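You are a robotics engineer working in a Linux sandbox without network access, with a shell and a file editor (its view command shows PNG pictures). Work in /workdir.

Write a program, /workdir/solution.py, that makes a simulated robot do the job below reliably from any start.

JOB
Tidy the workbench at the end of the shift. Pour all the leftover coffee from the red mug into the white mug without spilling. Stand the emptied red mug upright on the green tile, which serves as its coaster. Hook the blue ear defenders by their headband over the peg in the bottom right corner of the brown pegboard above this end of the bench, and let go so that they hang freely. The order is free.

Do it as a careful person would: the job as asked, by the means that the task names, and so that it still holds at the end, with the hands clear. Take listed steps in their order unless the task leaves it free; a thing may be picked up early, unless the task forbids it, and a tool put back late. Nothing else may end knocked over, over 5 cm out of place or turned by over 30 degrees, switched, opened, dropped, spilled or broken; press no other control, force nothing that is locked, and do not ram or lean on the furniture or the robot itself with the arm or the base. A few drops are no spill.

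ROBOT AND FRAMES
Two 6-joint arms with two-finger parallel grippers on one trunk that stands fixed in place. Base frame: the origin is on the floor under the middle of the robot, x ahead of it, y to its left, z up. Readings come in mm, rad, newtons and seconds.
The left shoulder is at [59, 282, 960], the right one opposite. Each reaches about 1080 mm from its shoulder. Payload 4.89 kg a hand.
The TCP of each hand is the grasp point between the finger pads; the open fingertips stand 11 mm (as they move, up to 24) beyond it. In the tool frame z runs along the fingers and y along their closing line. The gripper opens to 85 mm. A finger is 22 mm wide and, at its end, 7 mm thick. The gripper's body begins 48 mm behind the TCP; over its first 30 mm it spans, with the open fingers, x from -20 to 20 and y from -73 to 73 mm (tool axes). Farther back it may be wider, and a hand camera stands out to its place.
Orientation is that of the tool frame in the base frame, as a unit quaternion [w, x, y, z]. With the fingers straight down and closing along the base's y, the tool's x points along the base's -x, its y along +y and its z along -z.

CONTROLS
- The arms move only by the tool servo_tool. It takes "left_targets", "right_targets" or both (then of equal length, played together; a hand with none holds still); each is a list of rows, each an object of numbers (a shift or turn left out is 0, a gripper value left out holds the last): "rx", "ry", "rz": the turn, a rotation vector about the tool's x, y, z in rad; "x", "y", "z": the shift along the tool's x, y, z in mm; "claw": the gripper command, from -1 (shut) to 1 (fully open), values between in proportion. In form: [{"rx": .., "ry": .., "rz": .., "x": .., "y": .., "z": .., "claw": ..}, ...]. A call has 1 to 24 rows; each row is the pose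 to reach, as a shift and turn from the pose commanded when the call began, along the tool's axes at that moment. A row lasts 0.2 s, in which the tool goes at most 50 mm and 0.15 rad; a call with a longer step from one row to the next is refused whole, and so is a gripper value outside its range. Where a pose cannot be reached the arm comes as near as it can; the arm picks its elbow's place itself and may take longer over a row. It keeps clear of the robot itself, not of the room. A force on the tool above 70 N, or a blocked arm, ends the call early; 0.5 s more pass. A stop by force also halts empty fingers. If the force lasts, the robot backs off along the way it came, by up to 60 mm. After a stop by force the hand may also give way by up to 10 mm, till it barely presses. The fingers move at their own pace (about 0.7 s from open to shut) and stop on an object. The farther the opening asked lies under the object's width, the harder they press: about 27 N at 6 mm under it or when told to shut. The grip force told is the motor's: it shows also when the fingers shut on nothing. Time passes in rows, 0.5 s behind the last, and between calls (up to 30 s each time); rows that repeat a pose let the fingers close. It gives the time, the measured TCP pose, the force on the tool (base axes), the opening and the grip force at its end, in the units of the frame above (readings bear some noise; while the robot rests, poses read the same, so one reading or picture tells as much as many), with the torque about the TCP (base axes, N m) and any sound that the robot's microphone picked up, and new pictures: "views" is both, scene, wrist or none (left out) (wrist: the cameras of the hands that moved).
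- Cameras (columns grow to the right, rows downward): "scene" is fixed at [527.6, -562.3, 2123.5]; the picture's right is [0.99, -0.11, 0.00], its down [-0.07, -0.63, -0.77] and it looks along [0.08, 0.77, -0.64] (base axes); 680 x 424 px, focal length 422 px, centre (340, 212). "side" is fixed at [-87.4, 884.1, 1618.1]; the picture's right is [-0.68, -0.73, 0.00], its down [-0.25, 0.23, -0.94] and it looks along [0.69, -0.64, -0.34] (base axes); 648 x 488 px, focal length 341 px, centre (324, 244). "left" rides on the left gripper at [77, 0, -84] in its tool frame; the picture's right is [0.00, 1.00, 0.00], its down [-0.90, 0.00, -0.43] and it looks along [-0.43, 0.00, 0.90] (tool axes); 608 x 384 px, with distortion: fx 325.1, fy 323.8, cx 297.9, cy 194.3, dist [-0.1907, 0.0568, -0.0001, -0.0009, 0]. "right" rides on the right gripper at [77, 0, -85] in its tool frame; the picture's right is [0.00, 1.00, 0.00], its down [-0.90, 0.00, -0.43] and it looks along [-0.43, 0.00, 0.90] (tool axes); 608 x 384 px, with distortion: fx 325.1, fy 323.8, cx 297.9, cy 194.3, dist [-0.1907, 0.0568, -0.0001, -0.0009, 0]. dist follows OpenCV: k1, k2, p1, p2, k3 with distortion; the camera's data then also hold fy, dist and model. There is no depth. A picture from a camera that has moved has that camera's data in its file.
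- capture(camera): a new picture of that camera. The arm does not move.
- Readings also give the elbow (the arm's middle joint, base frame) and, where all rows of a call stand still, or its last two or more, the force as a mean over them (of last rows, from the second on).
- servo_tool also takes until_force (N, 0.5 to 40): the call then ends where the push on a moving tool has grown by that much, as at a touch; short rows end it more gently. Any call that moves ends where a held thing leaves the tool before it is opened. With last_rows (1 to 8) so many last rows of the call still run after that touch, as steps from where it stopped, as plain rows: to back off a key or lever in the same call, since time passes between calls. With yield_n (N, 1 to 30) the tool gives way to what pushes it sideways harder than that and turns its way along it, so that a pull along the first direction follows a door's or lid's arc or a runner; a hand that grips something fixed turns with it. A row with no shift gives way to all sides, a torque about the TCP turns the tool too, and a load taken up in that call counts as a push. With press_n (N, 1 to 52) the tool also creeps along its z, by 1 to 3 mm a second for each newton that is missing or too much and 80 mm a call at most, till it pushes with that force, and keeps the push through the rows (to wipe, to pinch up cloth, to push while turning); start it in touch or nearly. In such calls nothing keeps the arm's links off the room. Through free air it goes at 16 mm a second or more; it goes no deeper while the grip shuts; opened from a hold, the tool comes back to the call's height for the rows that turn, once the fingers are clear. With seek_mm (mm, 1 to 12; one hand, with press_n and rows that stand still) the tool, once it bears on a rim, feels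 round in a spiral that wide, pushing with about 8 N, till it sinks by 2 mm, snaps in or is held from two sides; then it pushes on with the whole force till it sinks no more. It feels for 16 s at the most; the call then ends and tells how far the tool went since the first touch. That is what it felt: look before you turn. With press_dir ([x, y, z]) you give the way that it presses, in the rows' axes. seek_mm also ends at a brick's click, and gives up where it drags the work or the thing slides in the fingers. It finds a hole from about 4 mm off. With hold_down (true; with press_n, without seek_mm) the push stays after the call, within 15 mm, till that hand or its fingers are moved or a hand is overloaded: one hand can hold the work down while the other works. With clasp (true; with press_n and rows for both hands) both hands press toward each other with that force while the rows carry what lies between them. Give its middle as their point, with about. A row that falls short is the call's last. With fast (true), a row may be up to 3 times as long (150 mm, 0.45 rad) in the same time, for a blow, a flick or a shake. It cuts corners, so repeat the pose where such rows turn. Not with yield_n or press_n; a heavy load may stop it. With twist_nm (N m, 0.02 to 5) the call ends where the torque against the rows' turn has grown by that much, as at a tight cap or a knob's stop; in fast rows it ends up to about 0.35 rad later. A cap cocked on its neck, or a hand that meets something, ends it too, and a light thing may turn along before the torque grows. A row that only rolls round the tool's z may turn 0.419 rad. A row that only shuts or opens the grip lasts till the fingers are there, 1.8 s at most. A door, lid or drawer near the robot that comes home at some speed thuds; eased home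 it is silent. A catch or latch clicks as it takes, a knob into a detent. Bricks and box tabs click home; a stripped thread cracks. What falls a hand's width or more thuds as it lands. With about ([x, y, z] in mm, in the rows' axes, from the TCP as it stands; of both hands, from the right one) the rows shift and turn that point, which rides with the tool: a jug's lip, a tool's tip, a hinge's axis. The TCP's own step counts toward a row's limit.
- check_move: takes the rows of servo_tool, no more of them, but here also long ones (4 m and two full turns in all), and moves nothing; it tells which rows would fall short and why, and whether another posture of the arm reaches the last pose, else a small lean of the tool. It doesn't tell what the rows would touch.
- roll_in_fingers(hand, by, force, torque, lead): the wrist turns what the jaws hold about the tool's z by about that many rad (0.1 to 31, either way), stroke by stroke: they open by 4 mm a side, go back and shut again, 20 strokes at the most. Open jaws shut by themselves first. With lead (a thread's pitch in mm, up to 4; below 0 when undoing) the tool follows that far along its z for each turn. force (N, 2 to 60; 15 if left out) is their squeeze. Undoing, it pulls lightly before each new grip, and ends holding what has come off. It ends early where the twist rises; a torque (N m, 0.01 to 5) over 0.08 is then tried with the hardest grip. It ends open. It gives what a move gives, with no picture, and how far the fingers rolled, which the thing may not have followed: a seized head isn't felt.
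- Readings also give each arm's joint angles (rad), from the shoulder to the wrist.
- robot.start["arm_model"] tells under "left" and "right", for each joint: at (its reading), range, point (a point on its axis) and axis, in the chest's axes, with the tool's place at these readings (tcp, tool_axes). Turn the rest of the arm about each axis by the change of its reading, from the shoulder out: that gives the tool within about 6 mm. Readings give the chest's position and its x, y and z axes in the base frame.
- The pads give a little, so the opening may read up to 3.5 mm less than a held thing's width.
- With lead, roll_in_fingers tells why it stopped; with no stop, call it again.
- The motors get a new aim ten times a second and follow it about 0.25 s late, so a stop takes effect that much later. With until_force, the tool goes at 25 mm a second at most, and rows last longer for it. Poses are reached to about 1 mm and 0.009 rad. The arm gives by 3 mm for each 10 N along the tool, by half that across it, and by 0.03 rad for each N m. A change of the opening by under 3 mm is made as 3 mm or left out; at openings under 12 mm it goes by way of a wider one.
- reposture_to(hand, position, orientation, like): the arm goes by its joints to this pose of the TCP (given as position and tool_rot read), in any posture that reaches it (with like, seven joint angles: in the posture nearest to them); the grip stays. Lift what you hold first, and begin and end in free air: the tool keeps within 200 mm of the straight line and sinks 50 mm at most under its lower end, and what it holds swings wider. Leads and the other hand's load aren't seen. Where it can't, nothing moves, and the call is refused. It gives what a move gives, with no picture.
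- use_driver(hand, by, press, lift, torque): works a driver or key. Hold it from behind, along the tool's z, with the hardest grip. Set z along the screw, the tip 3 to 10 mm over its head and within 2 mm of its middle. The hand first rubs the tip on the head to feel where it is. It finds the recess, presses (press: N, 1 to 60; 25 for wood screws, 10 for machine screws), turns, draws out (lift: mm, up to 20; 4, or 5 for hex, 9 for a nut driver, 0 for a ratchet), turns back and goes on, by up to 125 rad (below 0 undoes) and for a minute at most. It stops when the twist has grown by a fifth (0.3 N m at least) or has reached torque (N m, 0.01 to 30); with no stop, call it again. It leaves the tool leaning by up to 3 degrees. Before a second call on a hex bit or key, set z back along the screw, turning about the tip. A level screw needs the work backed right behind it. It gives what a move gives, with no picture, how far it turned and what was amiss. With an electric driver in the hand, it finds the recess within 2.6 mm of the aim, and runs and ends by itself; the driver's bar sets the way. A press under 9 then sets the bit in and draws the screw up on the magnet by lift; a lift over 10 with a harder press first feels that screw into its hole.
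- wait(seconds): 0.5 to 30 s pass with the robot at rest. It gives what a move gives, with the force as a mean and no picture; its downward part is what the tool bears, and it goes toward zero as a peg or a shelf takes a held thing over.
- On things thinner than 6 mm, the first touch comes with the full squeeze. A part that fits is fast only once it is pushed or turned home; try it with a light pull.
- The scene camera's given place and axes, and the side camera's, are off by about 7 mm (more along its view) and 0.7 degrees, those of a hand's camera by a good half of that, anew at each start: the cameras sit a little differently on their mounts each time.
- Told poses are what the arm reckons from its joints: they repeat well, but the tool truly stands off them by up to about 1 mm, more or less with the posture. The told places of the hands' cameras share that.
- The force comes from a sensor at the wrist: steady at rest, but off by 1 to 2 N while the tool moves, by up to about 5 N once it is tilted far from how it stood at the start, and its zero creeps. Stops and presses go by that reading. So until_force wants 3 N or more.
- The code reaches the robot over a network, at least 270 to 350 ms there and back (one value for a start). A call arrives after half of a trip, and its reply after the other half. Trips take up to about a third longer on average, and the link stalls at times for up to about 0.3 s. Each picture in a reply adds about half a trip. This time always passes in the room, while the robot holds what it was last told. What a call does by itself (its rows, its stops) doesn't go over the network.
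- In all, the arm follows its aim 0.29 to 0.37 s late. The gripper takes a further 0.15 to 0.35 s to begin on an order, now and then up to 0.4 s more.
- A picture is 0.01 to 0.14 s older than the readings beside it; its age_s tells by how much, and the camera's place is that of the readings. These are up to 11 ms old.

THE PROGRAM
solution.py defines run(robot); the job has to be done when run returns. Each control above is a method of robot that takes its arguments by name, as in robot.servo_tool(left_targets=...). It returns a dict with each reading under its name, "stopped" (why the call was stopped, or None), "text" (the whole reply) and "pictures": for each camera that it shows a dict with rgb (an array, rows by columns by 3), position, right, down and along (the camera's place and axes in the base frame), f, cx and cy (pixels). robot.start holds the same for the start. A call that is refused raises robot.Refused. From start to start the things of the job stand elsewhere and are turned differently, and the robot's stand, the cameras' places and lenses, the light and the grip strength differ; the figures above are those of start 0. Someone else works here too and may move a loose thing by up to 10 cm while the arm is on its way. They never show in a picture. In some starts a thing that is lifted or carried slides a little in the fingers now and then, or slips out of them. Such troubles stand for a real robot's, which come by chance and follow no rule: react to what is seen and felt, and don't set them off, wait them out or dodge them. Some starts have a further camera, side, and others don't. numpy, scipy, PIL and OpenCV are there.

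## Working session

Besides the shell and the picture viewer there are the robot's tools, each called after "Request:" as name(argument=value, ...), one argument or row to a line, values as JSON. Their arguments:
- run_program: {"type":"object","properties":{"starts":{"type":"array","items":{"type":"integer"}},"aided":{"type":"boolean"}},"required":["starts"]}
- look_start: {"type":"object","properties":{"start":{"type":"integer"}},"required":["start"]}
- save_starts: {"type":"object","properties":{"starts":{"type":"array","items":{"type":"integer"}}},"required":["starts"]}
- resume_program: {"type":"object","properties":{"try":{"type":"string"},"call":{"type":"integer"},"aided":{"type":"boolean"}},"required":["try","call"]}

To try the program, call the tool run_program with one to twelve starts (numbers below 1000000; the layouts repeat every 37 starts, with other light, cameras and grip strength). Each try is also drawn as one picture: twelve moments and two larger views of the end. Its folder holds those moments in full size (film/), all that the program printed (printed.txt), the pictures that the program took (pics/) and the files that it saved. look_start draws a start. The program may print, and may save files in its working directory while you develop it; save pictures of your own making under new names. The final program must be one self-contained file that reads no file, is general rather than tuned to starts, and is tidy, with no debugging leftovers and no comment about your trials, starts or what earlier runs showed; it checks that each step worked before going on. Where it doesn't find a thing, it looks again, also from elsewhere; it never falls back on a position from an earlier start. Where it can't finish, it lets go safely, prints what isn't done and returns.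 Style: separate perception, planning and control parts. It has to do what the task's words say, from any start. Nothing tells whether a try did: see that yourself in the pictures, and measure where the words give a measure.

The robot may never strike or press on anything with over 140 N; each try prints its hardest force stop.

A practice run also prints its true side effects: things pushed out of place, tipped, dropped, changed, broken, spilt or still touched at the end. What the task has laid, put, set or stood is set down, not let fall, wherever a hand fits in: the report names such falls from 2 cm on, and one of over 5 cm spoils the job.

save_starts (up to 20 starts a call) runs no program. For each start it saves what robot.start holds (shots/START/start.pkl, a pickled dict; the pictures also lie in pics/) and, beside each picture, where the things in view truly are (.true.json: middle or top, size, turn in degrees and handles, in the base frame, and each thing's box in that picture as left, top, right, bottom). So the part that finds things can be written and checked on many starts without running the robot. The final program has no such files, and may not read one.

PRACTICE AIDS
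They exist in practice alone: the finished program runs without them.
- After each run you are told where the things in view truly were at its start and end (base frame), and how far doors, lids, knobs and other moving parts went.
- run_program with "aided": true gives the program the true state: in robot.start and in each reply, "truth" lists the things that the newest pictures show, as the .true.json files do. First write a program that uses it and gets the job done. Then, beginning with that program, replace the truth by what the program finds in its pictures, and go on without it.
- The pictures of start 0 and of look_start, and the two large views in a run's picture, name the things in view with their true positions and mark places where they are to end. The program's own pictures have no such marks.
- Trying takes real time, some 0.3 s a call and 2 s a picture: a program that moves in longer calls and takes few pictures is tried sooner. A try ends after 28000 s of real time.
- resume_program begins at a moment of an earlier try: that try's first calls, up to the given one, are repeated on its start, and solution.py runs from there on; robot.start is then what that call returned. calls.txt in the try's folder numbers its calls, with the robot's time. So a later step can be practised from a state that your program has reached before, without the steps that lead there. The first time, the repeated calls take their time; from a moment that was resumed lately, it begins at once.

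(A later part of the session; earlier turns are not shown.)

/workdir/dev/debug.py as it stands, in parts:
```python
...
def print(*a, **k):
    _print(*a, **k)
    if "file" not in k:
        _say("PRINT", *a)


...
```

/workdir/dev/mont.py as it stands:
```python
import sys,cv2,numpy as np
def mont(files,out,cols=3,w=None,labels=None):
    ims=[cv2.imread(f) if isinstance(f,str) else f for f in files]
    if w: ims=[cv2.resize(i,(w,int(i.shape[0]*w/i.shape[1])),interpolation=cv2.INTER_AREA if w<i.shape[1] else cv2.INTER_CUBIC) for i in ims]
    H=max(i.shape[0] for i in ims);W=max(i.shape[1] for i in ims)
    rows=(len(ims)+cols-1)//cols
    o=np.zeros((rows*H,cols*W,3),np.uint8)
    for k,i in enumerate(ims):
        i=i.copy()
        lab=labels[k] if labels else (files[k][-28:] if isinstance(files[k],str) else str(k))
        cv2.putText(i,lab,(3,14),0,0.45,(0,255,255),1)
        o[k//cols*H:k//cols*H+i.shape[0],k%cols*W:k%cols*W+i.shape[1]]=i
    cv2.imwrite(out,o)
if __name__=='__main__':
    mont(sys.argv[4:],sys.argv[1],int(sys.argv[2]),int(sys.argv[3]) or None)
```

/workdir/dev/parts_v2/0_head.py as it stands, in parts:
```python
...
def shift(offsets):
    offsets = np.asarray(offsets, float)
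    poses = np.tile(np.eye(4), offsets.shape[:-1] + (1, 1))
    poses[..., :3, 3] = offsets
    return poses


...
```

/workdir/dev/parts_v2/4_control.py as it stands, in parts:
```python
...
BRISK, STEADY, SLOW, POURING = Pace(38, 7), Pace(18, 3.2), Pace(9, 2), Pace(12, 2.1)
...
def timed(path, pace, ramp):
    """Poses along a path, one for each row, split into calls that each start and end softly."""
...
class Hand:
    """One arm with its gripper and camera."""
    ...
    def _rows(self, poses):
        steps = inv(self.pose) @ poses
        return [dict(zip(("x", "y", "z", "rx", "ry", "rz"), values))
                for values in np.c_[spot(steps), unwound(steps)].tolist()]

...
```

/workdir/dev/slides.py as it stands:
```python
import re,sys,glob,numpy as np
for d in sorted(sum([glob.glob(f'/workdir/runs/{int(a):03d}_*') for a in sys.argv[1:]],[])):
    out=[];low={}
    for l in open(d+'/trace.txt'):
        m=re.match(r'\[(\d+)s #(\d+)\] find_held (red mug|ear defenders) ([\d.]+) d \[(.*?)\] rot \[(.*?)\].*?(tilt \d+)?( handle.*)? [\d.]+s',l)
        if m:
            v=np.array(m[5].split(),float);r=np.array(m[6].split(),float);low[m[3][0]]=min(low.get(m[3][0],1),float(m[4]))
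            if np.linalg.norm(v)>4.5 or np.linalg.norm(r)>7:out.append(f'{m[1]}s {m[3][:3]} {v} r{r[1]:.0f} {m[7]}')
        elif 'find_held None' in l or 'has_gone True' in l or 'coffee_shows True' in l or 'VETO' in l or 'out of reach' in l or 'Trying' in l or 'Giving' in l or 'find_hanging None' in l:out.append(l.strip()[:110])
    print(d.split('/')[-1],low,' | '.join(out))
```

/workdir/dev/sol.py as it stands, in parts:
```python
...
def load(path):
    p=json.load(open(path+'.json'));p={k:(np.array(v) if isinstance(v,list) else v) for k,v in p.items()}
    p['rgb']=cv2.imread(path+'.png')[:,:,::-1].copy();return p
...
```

Request:
run_program(
  starts=[83,84,85,86,87,88,89,90,91,92,93,94],
)

```text
start 83: the program ran to its end; ended at 276 s after 132 calls; force stops 0; side effects: none; picture: runs/037_start83/film.png
truly, at the start (base frame, mm): mug middle [376.0, 222.0, 907.0], turned -178.0 degrees; mug middle [707.0, 268.0, 907.0], turned -5.0 degrees; subway tile middle [762.0, 127.0, 864.0], turned 148.0 degrees; ear defenders middle [553.0, 328.0, 901.0], turned -8.0 degrees; bottom right south pegboard hook top [995.0, 382.0, 1602.0], turned -90.0 degrees; dust mask middle [691.0, -413.0, 1228.0], turned -94.0 degrees; safety goggles middle [884.0, -447.0, 1233.0], turned -84.0 degrees; dust mask middle [737.0, -189.0, 862.0], turned -80.0 degrees
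truly, at the end (base frame, mm): mug middle [780.0, 127.0, 915.0], turned 3.0 degrees; mug middle [707.0, 268.0, 907.0], turned -5.0 degrees; subway tile middle [762.0, 127.0, 864.0], turned 148.0 degrees; ear defenders middle [982.0, 383.0, 1518.0], turned -92.0 degrees; bottom right south pegboard hook top [995.0, 382.0, 1602.0], turned -90.0 degrees; edge banding roll middle [852.0, 300.0, 871.0], turned -90.0 degrees; dust mask middle [691.0, -413.0, 1228.0], turned -94.0 degrees; dust mask middle [737.0, -189.0, 862.0], turned -80.0 degrees
truly, parts that move: edge iron switch slides from 0 (shut) to 12 (open) mm: 0 at the start, 0 to 0 on the way, 0 at the end
All done.

start 84: the program ran to its end; ended at 272 s after 129 calls; force stops 0; side effects: none; picture: runs/037_start84/film.png
truly, at the start (base frame, mm): mug middle [588.0, 139.0, 907.0], turned 81.0 degrees; mug middle [718.0, 327.0, 907.0], turned 5.0 degrees; subway tile middle [772.0, 88.0, 864.0], turned 87.0 degrees; ear defenders middle [419.0, 360.0, 901.0], turned 154.0 degrees; bottom right south pegboard hook top [995.0, 332.0, 1602.0], turned -90.0 degrees; dust mask middle [691.0, -463.0, 1228.0], turned -94.0 degrees; safety goggles middle [884.0, -497.0, 1233.0], turned -84.0 degrees; dust mask middle [737.0, -239.0, 862.0], turned -80.0 degrees
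truly, at the end (base frame, mm): mug middle [789.0, 85.0, 915.0], turned -22.0 degrees; mug middle [718.0, 327.0, 907.0], turned 5.0 degrees; subway tile middle [772.0, 88.0, 864.0], turned 87.0 degrees; ear defenders middle [982.0, 335.0, 1518.0], turned -88.0 degrees; bottom right south pegboard hook top [995.0, 332.0, 1602.0], turned -90.0 degrees; edge banding roll middle [882.0, 250.0, 871.0], turned -90.0 degrees; dust mask middle [691.0, -463.0, 1228.0], turned -94.0 degrees; dust mask middle [737.0, -239.0, 862.0], turned -80.0 degrees
truly, parts that move: edge iron switch slides from 0 (shut) to 12 (open) mm: 0 at the start, 0 to 0 on the way, 0 at the end
All done.

start 85: the program ran to its end; ended at 231 s after 114 calls; force stops 0; side effects: none; picture: runs/037_start85/film.png
truly, at the start (base frame, mm): mug middle [537.0, 120.0, 907.0], turned -9.0 degrees; mug middle [717.0, 326.0, 907.0], turned -20.0 degrees; subway tile middle [933.0, 45.0, 864.0], turned 169.0 degrees; ear defenders middle [424.0, 332.0, 901.0], turned 155.0 degrees; bottom right south pegboard hook top [995.0, 332.0, 1602.0], turned -90.0 degrees; dust mask middle [691.0, -463.0, 1228.0], turned -94.0 degrees; safety goggles middle [884.0, -497.0, 1233.0], turned -84.0 degrees; dust mask middle [737.0, -239.0, 862.0], turned -80.0 degrees
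truly, at the end (base frame, mm): mug middle [949.0, 43.0, 915.0], turned -1.0 degrees; mug middle [717.0, 326.0, 907.0], turned -20.0 degrees; subway tile middle [933.0, 45.0, 864.0], turned 169.0 degrees; ear defenders middle [982.0, 333.0, 1518.0], turned -90.0 degrees; bottom right south pegboard hook top [995.0, 332.0, 1602.0], turned -90.0 degrees; edge banding roll middle [885.0, 250.0, 871.0], turned -90.0 degrees; dust mask middle [691.0, -463.0, 1228.0], turned -94.0 degrees; dust mask middle [737.0, -239.0, 862.0], turned -80.0 degrees; safety goggles middle [923.0, -283.0, 868.0], turned -95.0 degrees; edge iron plug middle [962.0, 500.0, 1030.0], turned -90.0 degrees
truly, parts that move: edge iron switch slides from 0 (shut) to 12 (open) mm: 0 at the start, 0 to 0 on the way, 0 at the end
All done.

start 86: the program ran to its end; ended at 236 s after 113 calls; force stops 0; side effects: none; picture: runs/037_start86/film.png
truly, at the start (base frame, mm): mug middle [419.0, 159.0, 907.0], turned 39.0 degrees; mug middle [592.0, 237.0, 907.0], turned 5.0 degrees; subway tile middle [721.0, 110.0, 864.0], turned 28.0 degrees; ear defenders middle [449.0, 425.0, 901.0], turned -9.0 degrees; bottom right south pegboard hook top [995.0, 382.0, 1602.0], turned -90.0 degrees; dust mask middle [691.0, -413.0, 1228.0], turned -94.0 degrees; safety goggles middle [884.0, -447.0, 1233.0], turned -84.0 degrees; dust mask middle [737.0, -189.0, 862.0], turned -80.0 degrees
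truly, at the end (base frame, mm): mug middle [736.0, 121.0, 915.0], turned 37.0 degrees; mug middle [592.0, 237.0, 907.0], turned 5.0 degrees; subway tile middle [721.0, 110.0, 864.0], turned 28.0 degrees; ear defenders middle [982.0, 384.0, 1518.0], turned -89.0 degrees; bottom right south pegboard hook top [995.0, 382.0, 1602.0], turned -90.0 degrees; edge banding roll middle [800.0, 262.0, 871.0], turned -90.0 degrees; dust mask middle [691.0, -413.0, 1228.0], turned -94.0 degrees; dust mask middle [737.0, -189.0, 862.0], turned -80.0 degrees
truly, parts that move: edge iron switch slides from 0 (shut) to 12 (open) mm: 0 at the start, 0 to 0 on the way, 0 at the end
All done.

start 87: the program ran to its end; ended at 234 s after 114 calls; force stops 0; side effects: none; picture: runs/037_start87/film.png
truly, at the start (base frame, mm): mug middle [471.0, 51.0, 907.0], turned -113.0 degrees; mug middle [769.0, 270.0, 907.0], turned -91.0 degrees; subway tile middle [766.0, 42.0, 864.0], turned -5.0 degrees; ear defenders middle [551.0, 249.0, 901.0], turned -68.0 degrees; bottom right south pegboard hook top [995.0, 332.0, 1602.0], turned -90.0 degrees; dust mask middle [691.0, -463.0, 1228.0], turned -94.0 degrees; safety goggles middle [884.0, -497.0, 1233.0], turned -84.0 degrees; dust mask middle [737.0, -239.0, 862.0], turned -80.0 degrees
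truly, at the end (base frame, mm): mug middle [768.0, 23.0, 915.0], turned -84.0 degrees; mug middle [769.0, 270.0, 907.0], turned -91.0 degrees; subway tile middle [766.0, 42.0, 864.0], turned -5.0 degrees; ear defenders middle [982.0, 334.0, 1518.0], turned -90.0 degrees; bottom right south pegboard hook top [995.0, 332.0, 1602.0], turned -90.0 degrees; edge banding roll middle [896.0, 250.0, 871.0], turned -90.0 degrees; dust mask middle [691.0, -463.0, 1228.0], turned -94.0 degrees; dust mask middle [737.0, -239.0, 862.0], turned -80.0 degrees
truly, parts that move: edge iron switch slides from 0 (shut) to 12 (open) mm: 0 at the start, 0 to 0 on the way, 0 at the end
All done.

start 88: the program ran to its end; ended at 264 s after 128 calls; force stops 0; side effects: none; picture: runs/037_start88/film.png
truly, at the start (base frame, mm): mug middle [541.0, 138.0, 907.0], turned 66.0 degrees; mug middle [660.0, 337.0, 907.0], turned 129.0 degrees; subway tile middle [769.0, 122.0, 864.0], turned -159.0 degrees; ear defenders middle [455.0, 381.0, 901.0], turned 176.0 degrees; bottom right south pegboard hook top [995.0, 382.0, 1602.0], turned -90.0 degrees; dust mask middle [691.0, -413.0, 1228.0], turned -94.0 degrees; safety goggles middle [884.0, -447.0, 1233.0], turned -84.0 degrees; dust mask middle [737.0, -189.0, 862.0], turned -80.0 degrees
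truly, at the end (base frame, mm): mug middle [788.0, 118.0, 915.0], turned -18.0 degrees; mug middle [660.0, 337.0, 907.0], turned 129.0 degrees; subway tile middle [769.0, 122.0, 864.0], turned -159.0 degrees; ear defenders middle [983.0, 384.0, 1518.0], turned -90.0 degrees; bottom right south pegboard hook top [995.0, 382.0, 1602.0], turned -90.0 degrees; edge banding roll middle [881.0, 300.0, 871.0], turned -90.0 degrees; dust mask middle [691.0, -413.0, 1228.0], turned -94.0 degrees; dust mask middle [737.0, -189.0, 862.0], turned -80.0 degrees
truly, parts that move: edge iron switch slides from 0 (shut) to 12 (open) mm: 0 at the start, 0 to 0 on the way, 0 at the end
All done.

start 89: the program ran to its end; ended at 314 s after 152 calls; force stops 0; side effects: none; picture: runs/037_start89/film.png
truly, at the start (base frame, mm): mug middle [420.0, 54.0, 907.0], turned -131.0 degrees; mug middle [602.0, 309.0, 907.0], turned 55.0 degrees; subway tile middle [566.0, 71.0, 864.0], turned 65.0 degrees; ear defenders middle [407.0, 290.0, 900.0], turned 90.0 degrees; bottom right south pegboard hook top [995.0, 332.0, 1602.0], turned -90.0 degrees; dust mask middle [691.0, -463.0, 1228.0], turned -94.0 degrees; safety goggles middle [884.0, -497.0, 1233.0], turned -84.0 degrees; dust mask middle [737.0, -239.0, 862.0], turned -80.0 degrees; edge banding roll middle [758.0, 250.0, 871.0], turned -90.0 degrees
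truly, at the end (base frame, mm): mug middle [582.0, 59.0, 915.0], turned -41.0 degrees; mug middle [602.0, 309.0, 907.0], turned 55.0 degrees; subway tile middle [566.0, 71.0, 864.0], turned 65.0 degrees; ear defenders middle [981.0, 334.0, 1518.0], turned -88.0 degrees; bottom right south pegboard hook top [995.0, 332.0, 1602.0], turned -90.0 degrees; dust mask middle [691.0, -463.0, 1228.0], turned -94.0 degrees; edge banding roll middle [758.0, 250.0, 871.0], turned -90.0 degrees
truly, parts that move: edge iron switch slides from 0 (shut) to 12 (open) mm: 0 at the start, 0 to 0 on the way, 0 at the end
Trying again: the headband did not come to bear on the peg.
All done.

start 90: the program ran to its end; ended at 275 s after 133 calls; force stops 0; side effects: none; picture: runs/037_start90/film.png
truly, at the start (base frame, mm): mug middle [487.0, 74.0, 907.0], turned -156.0 degrees; mug middle [771.0, 285.0, 907.0], turned -119.0 degrees; subway tile middle [795.0, 88.0, 864.0], turned -154.0 degrees; ear defenders middle [478.0, 274.0, 901.0], turned -109.0 degrees; bottom right south pegboard hook top [995.0, 332.0, 1602.0], turned -90.0 degrees; dust mask middle [691.0, -463.0, 1228.0], turned -94.0 degrees; safety goggles middle [884.0, -497.0, 1233.0], turned -84.0 degrees; dust mask middle [737.0, -239.0, 862.0], turned -80.0 degrees
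truly, at the end (base frame, mm): mug middle [811.0, 79.0, 915.0], turned -18.0 degrees; mug middle [771.0, 285.0, 907.0], turned -119.0 degrees; subway tile middle [795.0, 88.0, 864.0], turned -153.0 degrees; ear defenders middle [982.0, 335.0, 1518.0], turned -89.0 degrees; bottom right south pegboard hook top [995.0, 332.0, 1602.0], turned -90.0 degrees; edge banding roll middle [920.0, 250.0, 871.0], turned -90.0 degrees; dust mask middle [691.0, -463.0, 1228.0], turned -94.0 degrees; dust mask middle [737.0, -239.0, 862.0], turned -80.0 degrees
truly, parts that move: edge iron switch slides from 0 (shut) to 12 (open) mm: 0 at the start, 0 to 0 on the way, 0 at the end
All done.

start 91: the program ran to its end; ended at 299 s after 141 calls; force stops 0; side effects: none; picture: runs/037_start91/film.png
truly, at the start (base frame, mm): mug middle [610.0, 136.0, 907.0], turned -164.0 degrees; mug middle [745.0, 343.0, 907.0], turned 128.0 degrees; subway tile middle [926.0, 112.0, 864.0], turned 151.0 degrees; ear defenders middle [569.0, 340.0, 901.0], turned 90.0 degrees; bottom right south pegboard hook top [995.0, 382.0, 1602.0], turned -90.0 degrees; dust mask middle [691.0, -413.0, 1228.0], turned -94.0 degrees; safety goggles middle [884.0, -447.0, 1233.0], turned -84.0 degrees; dust mask middle [737.0, -189.0, 862.0], turned -80.0 degrees
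truly, at the end (base frame, mm): mug middle [942.0, 103.0, 915.0], turned -25.0 degrees; mug middle [745.0, 343.0, 907.0], turned 129.0 degrees; subway tile middle [926.0, 112.0, 864.0], turned 151.0 degrees; ear defenders middle [982.0, 382.0, 1518.0], turned -90.0 degrees; bottom right south pegboard hook top [995.0, 382.0, 1602.0], turned -90.0 degrees; edge banding roll middle [919.0, 300.0, 871.0], turned -90.0 degrees; dust mask middle [691.0, -413.0, 1228.0], turned -94.0 degrees; dust mask middle [737.0, -189.0, 862.0], turned -80.0 degrees; edge iron plug middle [962.0, 550.0, 1030.0], turned -90.0 degrees; safety goggles middle [923.0, -233.0, 868.0], turned -95.0 degrees
truly, parts that move: edge iron switch slides from 0 (shut) to 12 (open) mm: 0 at the start, 0 to 0 on the way, 0 at the end
Trying again: the headband did not come to bear on the peg.
All done.

start 92: the program ran to its end; ended at 458 s after 234 calls; force stops 0; side effects: mug red broken; spilled 80 ml or g; mug red was dropped, not set down; something was spilt; picture: runs/037_start92/film.png
truly, at the start (base frame, mm): mug middle [433.0, 58.0, 907.0], turned -150.0 degrees; mug middle [706.0, 304.0, 907.0], turned 73.0 degrees; subway tile middle [914.0, 69.0, 864.0], turned 146.0 degrees; ear defenders middle [414.0, 288.0, 901.0], turned 46.0 degrees; bottom right south pegboard hook top [995.0, 332.0, 1602.0], turned -90.0 degrees; dust mask middle [691.0, -463.0, 1228.0], turned -94.0 degrees; safety goggles middle [884.0, -497.0, 1233.0], turned -84.0 degrees; dust mask middle [737.0, -239.0, 862.0], turned -80.0 degrees
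truly, at the end (base frame, mm): mug middle [59439.0, 13052.0, -59951.0], turned -38.0 degrees; mug middle [706.0, 304.0, 907.0], turned 73.0 degrees; subway tile middle [914.0, 69.0, 864.0], turned 146.0 degrees; ear defenders middle [982.0, 334.0, 1518.0], turned -92.0 degrees; bottom right south pegboard hook top [995.0, 332.0, 1602.0], turned -90.0 degrees; edge iron plug middle [962.0, 500.0, 1030.0], turned -90.0 degrees; dust mask middle [691.0, -463.0, 1228.0], turned -94.0 degrees; edge banding roll middle [887.0, 250.0, 871.0], turned -90.0 degrees; edge iron cord middle [752.0, 585.0, 872.0]
truly, parts that move: edge iron switch slides from 0 (shut) to 12 (open) mm: 0 at the start, 0 to 0 on the way, 0 at the end
Trying again: the left arm was stopped in row 11 (left hand): the held thing left the tool; the commanded pose is now the measured one.
Trying again: not to be seen on the bench: red mug.
Trying again: not to be seen on the bench: red mug.
Trying again: not to be seen on the bench: red mug.
Trying again: not to be seen on the bench: red mug.
Trying again: not to be seen on the bench: red mug.
Trying again: not to be seen on the bench: red mug.
Trying again: not to be seen on the bench: red mug.
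Trying again: not to be seen on the bench: red mug.
Giving up on this step: not to be seen on the bench: red mug.
Not done: pouring the coffee; standing the red mug on the tile.

start 93: the program ran to its end; ended at 295 s after 138 calls; force stops 0; side effects: none; picture: runs/037_start93/film.png
truly, at the start (base frame, mm): mug middle [371.0, -272.0, 907.0], turned -145.0 degrees; mug middle [757.0, -273.0, 907.0], turned 137.0 degrees; subway tile middle [496.0, -367.0, 864.0], turned -64.0 degrees; ear defenders middle [582.0, -67.0, 901.0], turned -7.0 degrees; bottom right south pegboard hook top [973.0, -504.0, 1602.0], turned -135.0 degrees
truly, at the end (base frame, mm): mug middle [504.0, -367.0, 915.0], turned -26.0 degrees; mug middle [757.0, -273.0, 907.0], turned 137.0 degrees; subway tile middle [496.0, -367.0, 864.0], turned -64.0 degrees; ear defenders middle [966.0, -495.0, 1518.0], turned -135.0 degrees; bottom right south pegboard hook top [973.0, -504.0, 1602.0], turned -135.0 degrees
truly, parts that move: edge iron switch slides from 0 (shut) to 12 (open) mm: 0 at the start, 0 to 0 on the way, 0 at the end
All done.

start 94: the program ran to its end; ended at 278 s after 130 calls; force stops 0; side effects: none; picture: runs/037_start94/film.png
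truly, at the start (base frame, mm): mug middle [410.0, 107.0, 907.0], turned 177.0 degrees; mug middle [839.0, 64.0, 907.0], turned -65.0 degrees; subway tile middle [678.0, 45.0, 864.0], turned 5.0 degrees; ear defenders middle [571.0, 270.0, 901.0], turned -113.0 degrees; bottom right south pegboard hook top [995.0, 332.0, 1602.0], turned -90.0 degrees; dust mask middle [691.0, -463.0, 1228.0], turned -94.0 degrees; safety goggles middle [884.0, -497.0, 1233.0], turned -84.0 degrees; dust mask middle [737.0, -239.0, 862.0], turned -80.0 degrees
truly, at the end (base frame, mm): mug middle [693.0, 35.0, 915.0], turned -36.0 degrees; mug middle [839.0, 64.0, 907.0], turned -64.0 degrees; subway tile middle [678.0, 45.0, 864.0], turned 5.0 degrees; ear defenders middle [983.0, 334.0, 1518.0], turned -90.0 degrees; bottom right south pegboard hook top [995.0, 332.0, 1602.0], turned -90.0 degrees; dust mask middle [691.0, -463.0, 1228.0], turned -94.0 degrees; edge banding roll middle [862.0, 250.0, 871.0], turned -90.0 degrees; dust mask middle [737.0, -239.0, 862.0], turned -80.0 degrees
truly, parts that move: edge iron switch slides from 0 (shut) to 12 (open) mm: 0 at the start, 0 to 0 on the way, 0 at the end
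All done.
```

```bash
cd /workdir/dev; export OMP_NUM_THREADS=1; sed -n '/pick_to_pour/,+16p' ../runs/037_start92/trace.txt | cut -c1-220; grep -n "" ../runs/037_start92/calls.txt | sed -n '92,112p' | cut -c1-250; ls ../runs/037_start92/film; python slides.py 37 | cut -c1-400
```

```text
[188s #87] go left pick_to_pour [416.3 118.7 997.5] at [-3.8  0.  49.4] z [0.94, 0.0, -0.34] plan 1.7s
[193s #89] find red mug [449.6  67.1 860. ] yaw -57 1.00  0.2s
[196s #91] find red mug [449.2  67.  860. ] yaw -57 1.00  0.2s
[201s #92]    {'until_force': 5} [447.3, 70.5, 909.3] F [-1.4, -2.3, 0.2] w 85.1 None []
[201s #93] has_gone False 0.91 seen 0.83 0.0s
[204s #94]    {} [447.0, 70.6, 909.3] F [-0.8, -2.6, 0.0] w 76.9 None []
[206s #96] find_held red mug 1.00 d [ 0.7  0.1 -1.9] rot [ 0.  -0.2 -0. ]  0.2s
[210s #97]    {} [447.2, 70.4, 1013.2] F [-1.3, -2.6, -0.6] w 32.4 stopped in row 11 (left hand): the held thing left the tool; the commanded pose is now the measured one []
[210s #97] PRINT Trying again: the left arm was stopped in row 11 (left hand): the held thing left the tool; the commanded pose is now the measured one.
[212s #98]    {} [447.2, 70.4, 1013.1] F [-0.9, -2.6, -0.8] w 85.1 None []
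[212s #99] go left look_down [ 385.1  120.8 1101.2] at [ 385.1  120.8 1101.2] z [0.4, -0.34, -0.85] plan 0.2s
[216s #101] find red mug None  0.2s
[216s #102] go left look_down [ 471.9  412.5 1202.5] at [ 471.9  412.5 1202.5] z [0.65, 0.24, -0.73] plan 0.2s
[222s #104] find red mug None  0.3s
[222s #105] go left look_down [ 471.1  249.9 1202.5] at [ 471.1  249.9 1202.5] z [0.65, -0.24, -0.73] plan 0.1s
[226s #107] find red mug None  0.3s
[226s #108] go left look_down [ 543.9  359.9 1254.6] at [ 543.9  359.9 1254.6] z [-0.26, -0.21, -0.94] plan 0.2s
92:92 200.9 s servo_tool
93:93 201.4 s capture
94:94 203.8 s servo_tool
95:95 206.5 s servo_tool
96:96 206.9 s capture
97:97 210.3 s servo_tool
98:98 212.5 s servo_tool
99:99 213.2 s check_move
100:100 216.5 s servo_tool
101:101 216.8 s capture
102:102 217.8 s check_move
103:103 221.5 s servo_tool
104:104 221.9 s capture
105:105 222.8 s check_move
106:106 225.9 s servo_tool
107:107 226.2 s capture
108:108 227.3 s check_move
109:109 232.8 s servo_tool
110:110 238.2 s servo_tool
111:111 243.7 s servo_tool
112:112 244.0 s capture
00_0s.png
01_21s.png
02_51s.png
03_72s.png
04_95s.png
05_122s.png
06_161s.png
07_207s.png
08_259s.png
09_305s.png
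10_381s.png
11_458s.png
037_start83 {'e': 0.74, 'r': 0.69} 68s ear [ 2.1 -0.4  6.5] r5 None | 73s ear [-0.9  1.6  0.7] r-8 None | 86s ear [ 2.3  0.1 -0.2] r10 None
037_start84 {'e': 0.74, 'r': 0.75} 
037_start85 {'e': 0.81, 'r': 0.7} 64s ear [-0.8  1.7 -0.5] r-8 None | 85s ear [11.   0.6  7.9] r-6 None | 88s ear [-0.8 -0.2  0.8] r15 None
037_start86 {'e': 0.71, 'r': 0.75} 
037_start87 {'e': 0.8, 'r': 0.73} 
037_start88 {'e': 0.8, 'r': 0.78} 
037_start89 {'e': 0.78, 'r': 0.8} [133s #65] PRINT Trying again: the headband did not come to bear on the peg.
037_start90 {'e': 0.76, 'r': 0.73} 81s ear [ 4.4 -1.4  8.7] r3 None
037_start91 {'e': 0.82, 'r': 0.64} [112s #53] PRINT Trying again: the headband did not come to bear on the peg. | 114s ear [-0.7 -0.1  0.9] r8 None
037_start92 {'e': 0.81, 'r': 1} 95s ear [1.7 0.5 5.1] r2 None | [210s #97] PRINT Trying again: the left arm was stopped in row 11 (left hand): the held thing left the tool; t | [250s #115] PRINT Trying again: not to be seen on the bench: red mug. | [269s #127] PRINT Trying again: not to be seen on the bench: red mug. | [287s #139] PRINT Trying again: not to be seen on the bench: red mug. | [330s #
037_start93 {'e': 0.76, 'r': 0.64} 215s red [-4.3  0.2  1.8] r-0 None | 233s red [-5.5 -0.   0.5] r-0 None | 271s red [ 5.   0.  -1.3] r1 None | 285s red [-7.6  0.1 -1.5] r-3 None
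037_start94 {'e': 0.79, 'r': 0.69} 
```

View /workdir/runs/037_start92/film.png

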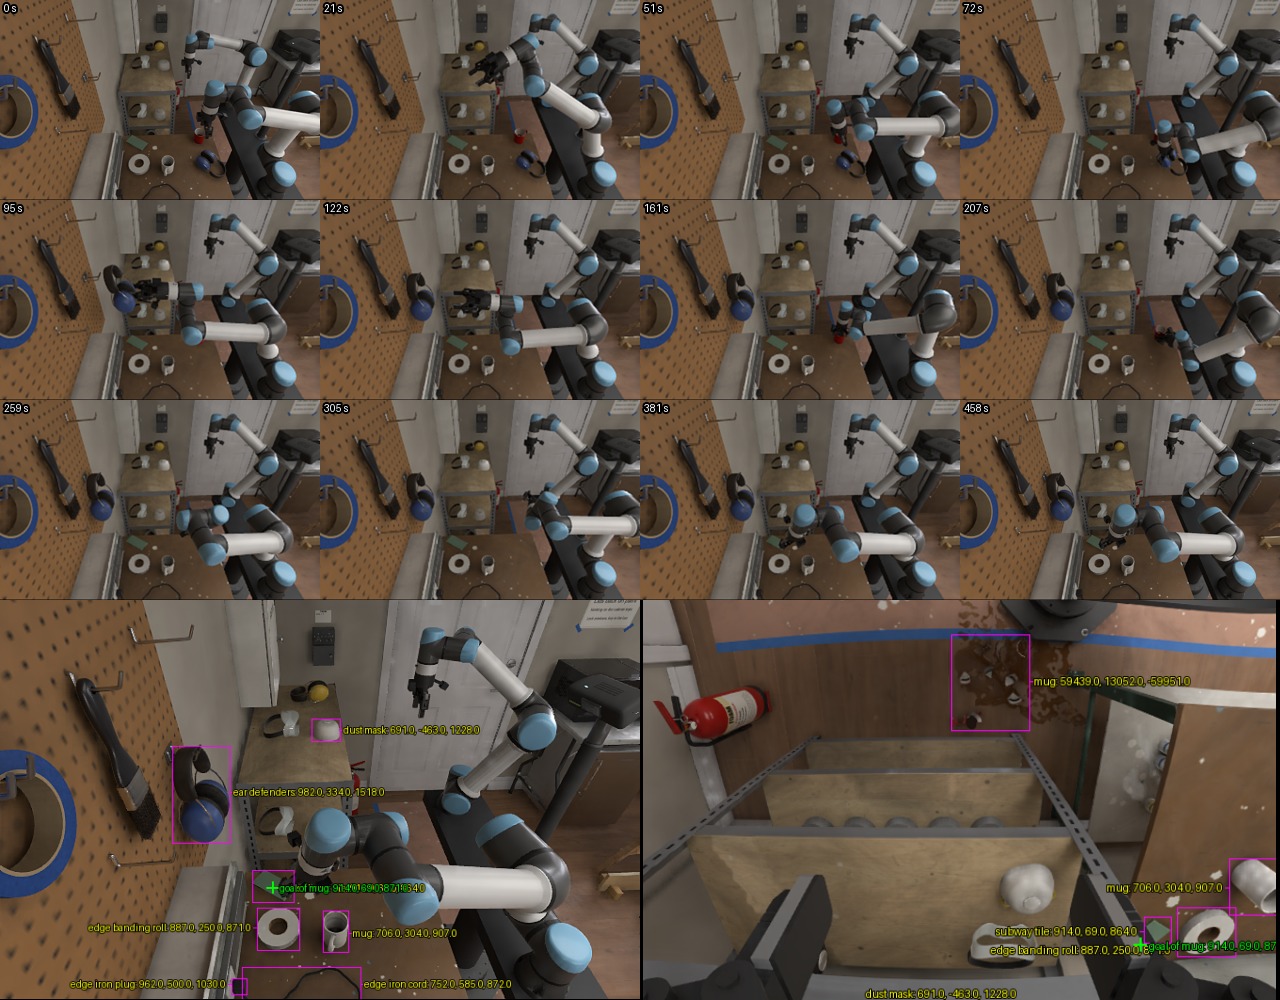

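```bash
cd /workdir/dev; cat mk2.py; cat exp5b.py | head -60; cat build.sh; python - <<'E'
import json
t=json.load(open('/workdir/shots/0/pics/000_scene.true.json'))['things']
print([x for x in t if x['name']=='mug'][0])
E
sed -n '/pick_to_turn/,/pick_to_pour/p' ../runs/037_start92/trace.txt | cut -c1-160
```

```text
import pickle,glob,json,sys
s=pickle.load(open('/workdir/shots/19/start.pkl','rb'))
m=json.loads(json.dumps(s['arm_model'],default=lambda x:x.tolist()))
src=''.join(open(f).read() for f in sorted(glob.glob('/workdir/dev/parts/[0-9]_*.py')))
open('/workdir/solution.py','w').write(src+f'\nMODEL={m!r}\n'+open(sys.argv[1]).read())
ROUTE=np.array([[[-0.37993956419460845, 0.4683229984383146, 0.7976963687336568, 774.5928783571783], [0.20138414149541953, 0.8835573377724756, -0.4228130300978925, -326.52984895392876], [-0.9028235459434614, -2.4630795171396964e-13, -0.4300112148381436, 1548.9402545145097], [0.0, 0.0, 0.0, 1.0]], [[-0.37524216471758864, 0.4820010179221578, 0.7917501730581177, 767.1631951561566], [0.20535142691354039, 0.8761700332853266, -0.43606979284898273, -323.64473463241467], [-0.9038938595204679, -0.0010447452405896083, -0.42775553675561706, 1546.8331278203389], [0.0, 0.0, 0.0, 1.0]], [[-0.37022429082140723, 0.49548375116944837, 0.7857670308751364, 759.7892131829566], [0.20900746441950246, 0.8686146887389556, -0.4492487087592438, -320.63661944375644], [-0.9051242203691752, -0.002091609855706219, -0.42514205962927765, 1544.7119912743647], [0.0, 0.0, 0.0, 1.0]], [[-0.3648901986739267, 0.5087662470659373, 0.7797512736479663, 752.6444602457983], [0.21234676722167312, 0.8608990228309327, -0.4623437281257728, -317.5063978594091], [-0.9065119929479217, -0.0031270326158861616, -0.42216848331576745, 1542.578091741598], [0.0, 0.0, 0.0, 1.0]], [[-0.35924414429813456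, 0.5218437830395588, 0.7737071221644126, 745.89643202837], [0.2153640718761176, 0.8530310352365229, -0.47534868198642494, -314.2550169703599], [-0.9080539418606481, -0.004137514235156413, -0.4188328063127707, 1540.4326283690552], [0.0, 0.0, 0.0, 1.0]], [[-0.35329037410585645, 0.5347118579236482, 0.7676386783881147, 739.7036912201143], [0.21805435274202786, 0.8450190060145871, -0.48825728742371, -310.88347634842046], [-0.9097462342931887, -0.0051096445787655945, -0.41513332884531096, 1538.2767516608449], [0.0, 0.0, 0.0, 1.0]], [[-0.34703311600072995, 0.547366184205193, 0.7615499174610489, 734.2131200022494], [0.220412836662924, 0.8368714942695256, -0.5010631532165155, -307.3928279370395], [-0.9115844436086445, -0.006030129806491945, -0.41106865570338974, 1536.1115626073213], [0.0, 0.0, 0.0, 1.0]], [[-0.3404765710850872, 0.559802679692135, 0.7554446798734499, 729.5573729053114], [0.22243501783432604, 0.8285973360435026, -0.5137597858344249, -303.7841759713366], [-0.9135635540997994, -0.0068858194024549076, -0.4066376988281663, 1533.938111869023], [0.0, 0.0, 0.0, 1.0]], [[-0.33362490600350153, 0.5720174586358425, 0.7493266638171852, 725.852573625612], [0.22411667281681658, 0.8202056414152248, -0.5263405957686882, -300.0586769269214], [-0.9156779668944562, -0.007663733042181071, -0.40183967964409567, 1531.7573990160718], [0.0, 0.0, 0.0, 1.0]], [[-0.32648224595370046, 0.5840068223468959, 0.7431994177384343, 723.1962952138697], [0.2254538756517509, 0.8117057907836756, -0.5387989041932325, -296.2175394969356], [-0.9179215070075117, -0.008351087247821758, -0.3966741311346434, 1529.5703718236564], [0.0, 0.0, 0.0, 1.0]], [[-0.3190526683934032, 0.5957672493442242, 0.7370663331053033, 721.6658582007904], [0.22644301303531064, 0.80310743031747, -0.5511279499484056, -292.26202459662284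], [-0.9202874315315116, -0.008935321782667932, -0.39114089965940546, 1527.3779256241796], [0.0, 0.0, 0.0, 1.0]], [[-0.3113401974693886, 0.6072953850794157, 0.730930637405761, 721.3169757845187], [0.22708079950516633, 0.7944204665528396, -0.5633208968394767, -288.193445394601], [-0.9227684389553878, -0.009404125736428797, -0.3852401465106869, 1525.1809027165891], [0.0, 0.0, 0.0, 1.0]], [[-0.30334879919270935, 0.6185880312796947, 0.7247953873910014, 722.1827692667235], [0.2273642925927003, 0.785655060125706, -0.5753708412412468, -284.01316736988866], [-0.9253566795990228, -0.00974546325315563, -0.37897234920778555, 1522.9800918333708], [0.0, 0.0, 0.0, 1.0]], [[-0.2950823773815335, 0.629642134954588, 0.718663462579046, 724.2731705892365], [0.2272909078925627, 0.7768216186258455, -0.5872708199994774, -279.722608393605], [-0.9280437671492779, -0.009947598854192835, -0.37233830252746974, 1520.776227665629], [0.0, 0.0, 0.0, 1.0]], [[-0.2865447703905081, 0.640454777112703, 0.7125375590330492, 727.5747221999923], [0.2268584340002909, 0.7679307885637605, -0.5990138186191831, -275.3232388341427], [-0.9308207912811111, -0.009999122309113007, -0.36533911926932827, 1518.569990446623], [0.0, 0.0, 0.0, 1.0]], [[-0.2777397486429278, 0.6510231612363088, 0.7064201834284232, 732.0507776788834], [0.22606504726782012, 0.7589934464435757, -0.61059277972922, -270.81658168448917], [-0.9336783313454311, -0.009888973008272458, -0.35797623075491597, 1516.3620055940864], [0.0, 0.0, 0.0, 1.0]], [[-0.2686710129792572, 0.6613446015625156, 0.7003136474225048, 737.6420996973308], [0.22490932632596083, 0.7500206889380412, -0.6220006118119651, -266.2042127102523], [-0.9366064711033929, -0.009606463791362718, -0.35025138705982073, 1514.1528434115958], [0.0, 0.0, 0.0, 1.0]], [[-0.2593421938327749, 0.6714165112208268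, 0.694220062340067, 744.2678450872156], [0.22339026632231185, 0.7410238221645381, -0.633230198186293, -261.4877606168309], [-0.9395948144849036, -0.009141304187167543, -0.3421666569780016, 1511.9430188492058], [0.0, 0.0, 0.0, 1.0]], [[-0.2497568512402713, 0.6812363902776432, 0.6881413341875463, 751.8269201716396], [0.22150729282263054, 0.7320143500638756, -0.6442744062314543, -256.66890723405277], [-0.9426325023472439, -0.008483623020651695, -0.33372442771797645, 1509.7329913235196], [0.0, 0.0, 0.0, 1.0]], [[-0.23991847569282165, 0.6908018137389577, 0.6820791590083799, 760.199683175082], [0.21926027532339093, 0.7230039618865719, -0.6551260968388973, -251.74938771649738], [-0.9457082302078472, -0.0076239903444898505, -0.32492740433064865, 1507.5231645973067], [0.0, 0.0, 0.0, 1.0]], [[-0.2298304898287308, 0.7001104195629725, 0.6760350185913586, 769.2499645923374], [0.21664954032312553, 0.7140045187942723, -0.6657781340785157, -246.7309907576074], [-0.9488102669234778, -0.0065534386532207145, -0.31577860886879483, 1505.313886718725], [0.0, 0.0, 0.0, 1.0]], [[-0.2194962509677561, 0.7091598967347075, 0.6700101765433782, 778.8273709556892], [0.21367588390019074, 0.7050280395869346, -0.6762233950652718, -241.61555881559494], [-0.951926474286293, -0.005263483339348018, -0.3062813792784479, 1503.1054500201622], [0.0, 0.0, 0.0, 1.0]], [[-0.2089190544827289, 0.7179479734548198, 0.6640056747374414, 788.7698325912328], [0.2103405837447827, 0.6960866855694149, -0.6864547800116272, -236.40498834904315], [-0.9550443275055506, -0.0037461423519304696, -0.2964393680226422, 1500.8980911766491], [0.0, 0.0, 0.0, 1.0]], [[-0.19810213800166773, 0.7264724054948791, 0.6580223301461834, 798.9063517810457], [0.2066454105934038, 0.6871927445740805, -0.6964652224507275, -231.10123006001248], [-0.9581509365420764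, -0.001993955019493315, -0.2862565404381989, 1498.6919913237466], [0.0, 0.0, 0.0, 1.0]], [[-0.18704868643045372, 0.7347309647711381, 0.6520607320706188, 809.0599043194072], [0.20259263901451757, 0.6783586141590912, -0.7062476996148024, -225.70628914236835], [-0.9612330682609737, -4.4641082908780303e-13, -0.2757371728264598, 1496.487276234761], [0.0, 0.0, 0.0, 1.0]]])
np.set_printoptions(precision=2,suppress=True,linewidth=200)
def run(robot):
    side="right"
    r=robot.wait(seconds=0.5);r["pictures"]=robot.capture(camera=side)["pictures"];robot.start.update(r)
    robot.start["arm_model"]=MODEL;robot.start["chest position"]=[0,0,960]
    h=Hand(robot,side);A=Arm(side,robot.start);P=Planner(A,{})
    board=shift([950.9,-526.8,1296.1])@turn(Z,-47);P.room=shift(-board[2,3]*Z)@board
    p=Plan(ROUTE,0,0)
    j,s,g=P.check(p.route);print(np.c_[j,s,g][::6])
    for poses in timed(p.route,BRISK,4):
        steps=inv(h.pose)@poses
        rows=[dict(zip(("x","y","z","rx","ry","rz"),v)) for v in np.c_[spot(steps),rotvec(steps)].tolist()]
        print(robot.check_move(right_targets=rows)['text'])
        h._servo(rows);print(h.reading["text"])
#!/bin/bash
cd /workdir/dev
cat parts/[0-9]_*.py > ../solution.py
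[ "$1" = debug ] && cat debug.py >> ../solution.py
python3 -m pyflakes ../solution.py 2>/dev/null; python3 -m py_compile ../solution.py; wc -l ../solution.py
{'name': 'mug', 'centre': [601.0, 136.0, 907.0], 'size': [116.0, 78.0, 95.0], 'yaw': -105.0, 'tilt': 0, 'foot_top_z': [860.0, 955.0], 'handles': [[587.0, 84.0, 915.0]], 'box': [328, 344, 354, 386]}
[140s #67] go left pick_to_turn [ 449.    67.2 1028. ] at [ 0.  0. 63.] z [0.0, 0.0, -1.0] plan 0.2s
[145s #69] find red mug [448.8  67.  860. ] yaw -150 0.99  0.2s
[148s #71] find red mug [448.9  66.7 860. ] yaw -150 0.97  0.2s
[153s #72]    {'until_force': 5} [448.6, 66.7, 922.4] F [-0.1, -0.4, 0.5] w 85.1 None []
[153s #73] has_gone False 0.93 seen 0.23 0.0s
[156s #74]    {} [448.7, 66.5, 924.6] F [-1.4, 1.5, 7.3] w 77.2 None []
[168s #77]    {'until_force': 4} [449.3, 67.2, 924.8] F [-0.4, 0.6, 0.1] w 76.9 stopped in row 4 (left hand): the force on the tool changed by as much as was as
[169s #78]    {} [449.3, 67.1, 924.8] F [-0.2, 0.3, 0.3] w 85.1 None []
[173s #80] go left approach_flip [ 399.4   63.1 1285.4] at [ 399.4   63.1 1285.4] z [-0.36, -0.92, -0.14] plan 0.2s
[181s #82]    reposture {'hand': 'left', 'position': [575.0884642259196, 63.10323945130182, 1353.6733934261968], 'orientation': [0.3119826354485403, 0.470625071
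[181s #83] go left look_down [ 384.9  120.4 1101.2] at [ 384.9  120.4 1101.2] z [0.4, -0.34, -0.85] plan 0.2s
[186s #85] find red mug [449.4  67.7 860. ] yaw -57 1.00  0.2s
[186s #85] find white mug [704.1 287.1 860. ] yaw 72 0.83  0.2s
[188s #86]    {} [384.4, 118.9, 1101.7] F [-0.3, -1.1, 0.1] w 85.1 None []
[188s #87] go left pick_to_pour [416.3 118.7 997.5] at [-3.8  0.  49.4] z [0.94, 0.0, -0.34] plan 1.7s
```

```bash
cd /workdir/dev; cat > exp6.py <<'E'
np.set_printoptions(precision=1,suppress=True,linewidth=200)
def resume(robot,side):
    r=robot.wait(seconds=0.5);r["pictures"]=robot.capture(camera=side)["pictures"];robot.start.update(r)
    robot.start["arm_model"]=MODEL;robot.start["chest position"]=[0,0,960]
    return Hand(robot,side)
def run(robot):
    h=resume(robot,"left")
    for poses in timed(np.stack([h.pose,shift(88*Z)@h.pose]),SLOW,4):
        r=robot.servo_tool(left_targets=h._rows(poses),views="both");print(r["text"])
    for i in range(3):
        r=robot.capture(camera="left");print([t for t in r.get("truth",[]) if t["name"]=="mug"])
E
python mk2.py exp6.py
```

```text
(no output)
```

Request:
resume_program(
  try="037_start92",
  call=96,
)

```text
start 92: the program ran to its end; ended at 214 s after 6 calls; force stops 0; side effects: mug red tipped; spilled 78 ml or g; something was spilt; picture: runs/038_start92/film.png
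truly, at the start (base frame, mm): mug middle [433.0, 58.0, 907.0], turned -150.0 degrees; mug middle [706.0, 304.0, 907.0], turned 73.0 degrees; subway tile middle [914.0, 69.0, 864.0], turned 146.0 degrees; ear defenders middle [414.0, 288.0, 901.0], turned 46.0 degrees; bottom right south pegboard hook top [995.0, 332.0, 1602.0], turned -90.0 degrees; dust mask middle [691.0, -463.0, 1228.0], turned -94.0 degrees; safety goggles middle [884.0, -497.0, 1233.0], turned -84.0 degrees; dust mask middle [737.0, -239.0, 862.0], turned -80.0 degrees
truly, at the end (base frame, mm): mug middle [533.0, 32.0, 890.0], turned -106.0 degrees; mug middle [706.0, 304.0, 907.0], turned 73.0 degrees; subway tile middle [914.0, 69.0, 864.0], turned 146.0 degrees; ear defenders middle [982.0, 334.0, 1518.0], turned -92.0 degrees; bottom right south pegboard hook top [995.0, 332.0, 1602.0], turned -90.0 degrees; dust mask middle [691.0, -463.0, 1228.0], turned -94.0 degrees; dust mask middle [737.0, -239.0, 862.0], turned -80.0 degrees
truly, parts that move: edge iron switch slides from 0 (shut) to 12 (open) mm: 0 at the start, 0 to 0 on the way, 0 at the end
time_s: 211.9
left_position: [447.1, 70.2, 1013.7]
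left_tool_rot: [0.272, 0.721, -0.39, 0.504]
left_contact_force: [-1.1, -2.6, -0.7]
left_moment: [0.13, -0.12, 0.22]
left_gripper_width: 20.3
left_grip_force: 2.0
left_joint angles: [0.096, -0.021, 0.0, 2.131, 0.009, -0.75, -0.408]
left_elbow: [51.2, 414.0, 1385.1]
right_position: [329.8, -399.4, 1330.3]
right_tool_rot: [0.002, 0.002, 1.0, -0.003]
right_contact_force: [0.2, 0.3, 0.3]
right_moment: [-0.03, 0.02, 0.0]
right_gripper_width: 85.1
right_grip_force: 0.0
right_joint angles: [-0.438, -0.447, 0.0, 1.396, 0.953, 1.574, -0.436]
right_elbow: [-104.1, -335.7, 1343.0]
left joints allow a turn about the tool's z of: [2.618, -3.316]
chest position: [0.0, 0.0, 960.0]
chest axes: [[1.0, 0.0, 0.0], [0.0, 1.0, 0.0], [0.0, 0.0, 1.0]]
stopped in row 11 (left hand): the held thing left the tool; the commanded pose is now the measured one
[]
[]
[]
```

```bash
cd /workdir/runs/038_start92; ls pics film; cd /workdir/dev; python - <<'E'
from mont import mont
import cv2,glob
f=sorted(glob.glob('/workdir/runs/038_start92/pics/*left.png'))
mont([cv2.imread(x) for x in f],'/tmp/m.png',3,labels=[x[-12:] for x in f])
E
```

```text
film:
00_0s.png
01_16s.png
02_31s.png
03_51s.png
04_72s.png
05_84s.png
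06_102s.png
07_115s.png
08_140s.png
09_173s.png
10_196s.png
11_214s.png

pics:
123_left.json
123_left.png
126_left.json
126_left.png
127_left.json
127_left.png
127_scene.json
127_scene.png
128_left.json
128_left.png
129_left.json
129_left.png
130_left.json
130_left.png
```

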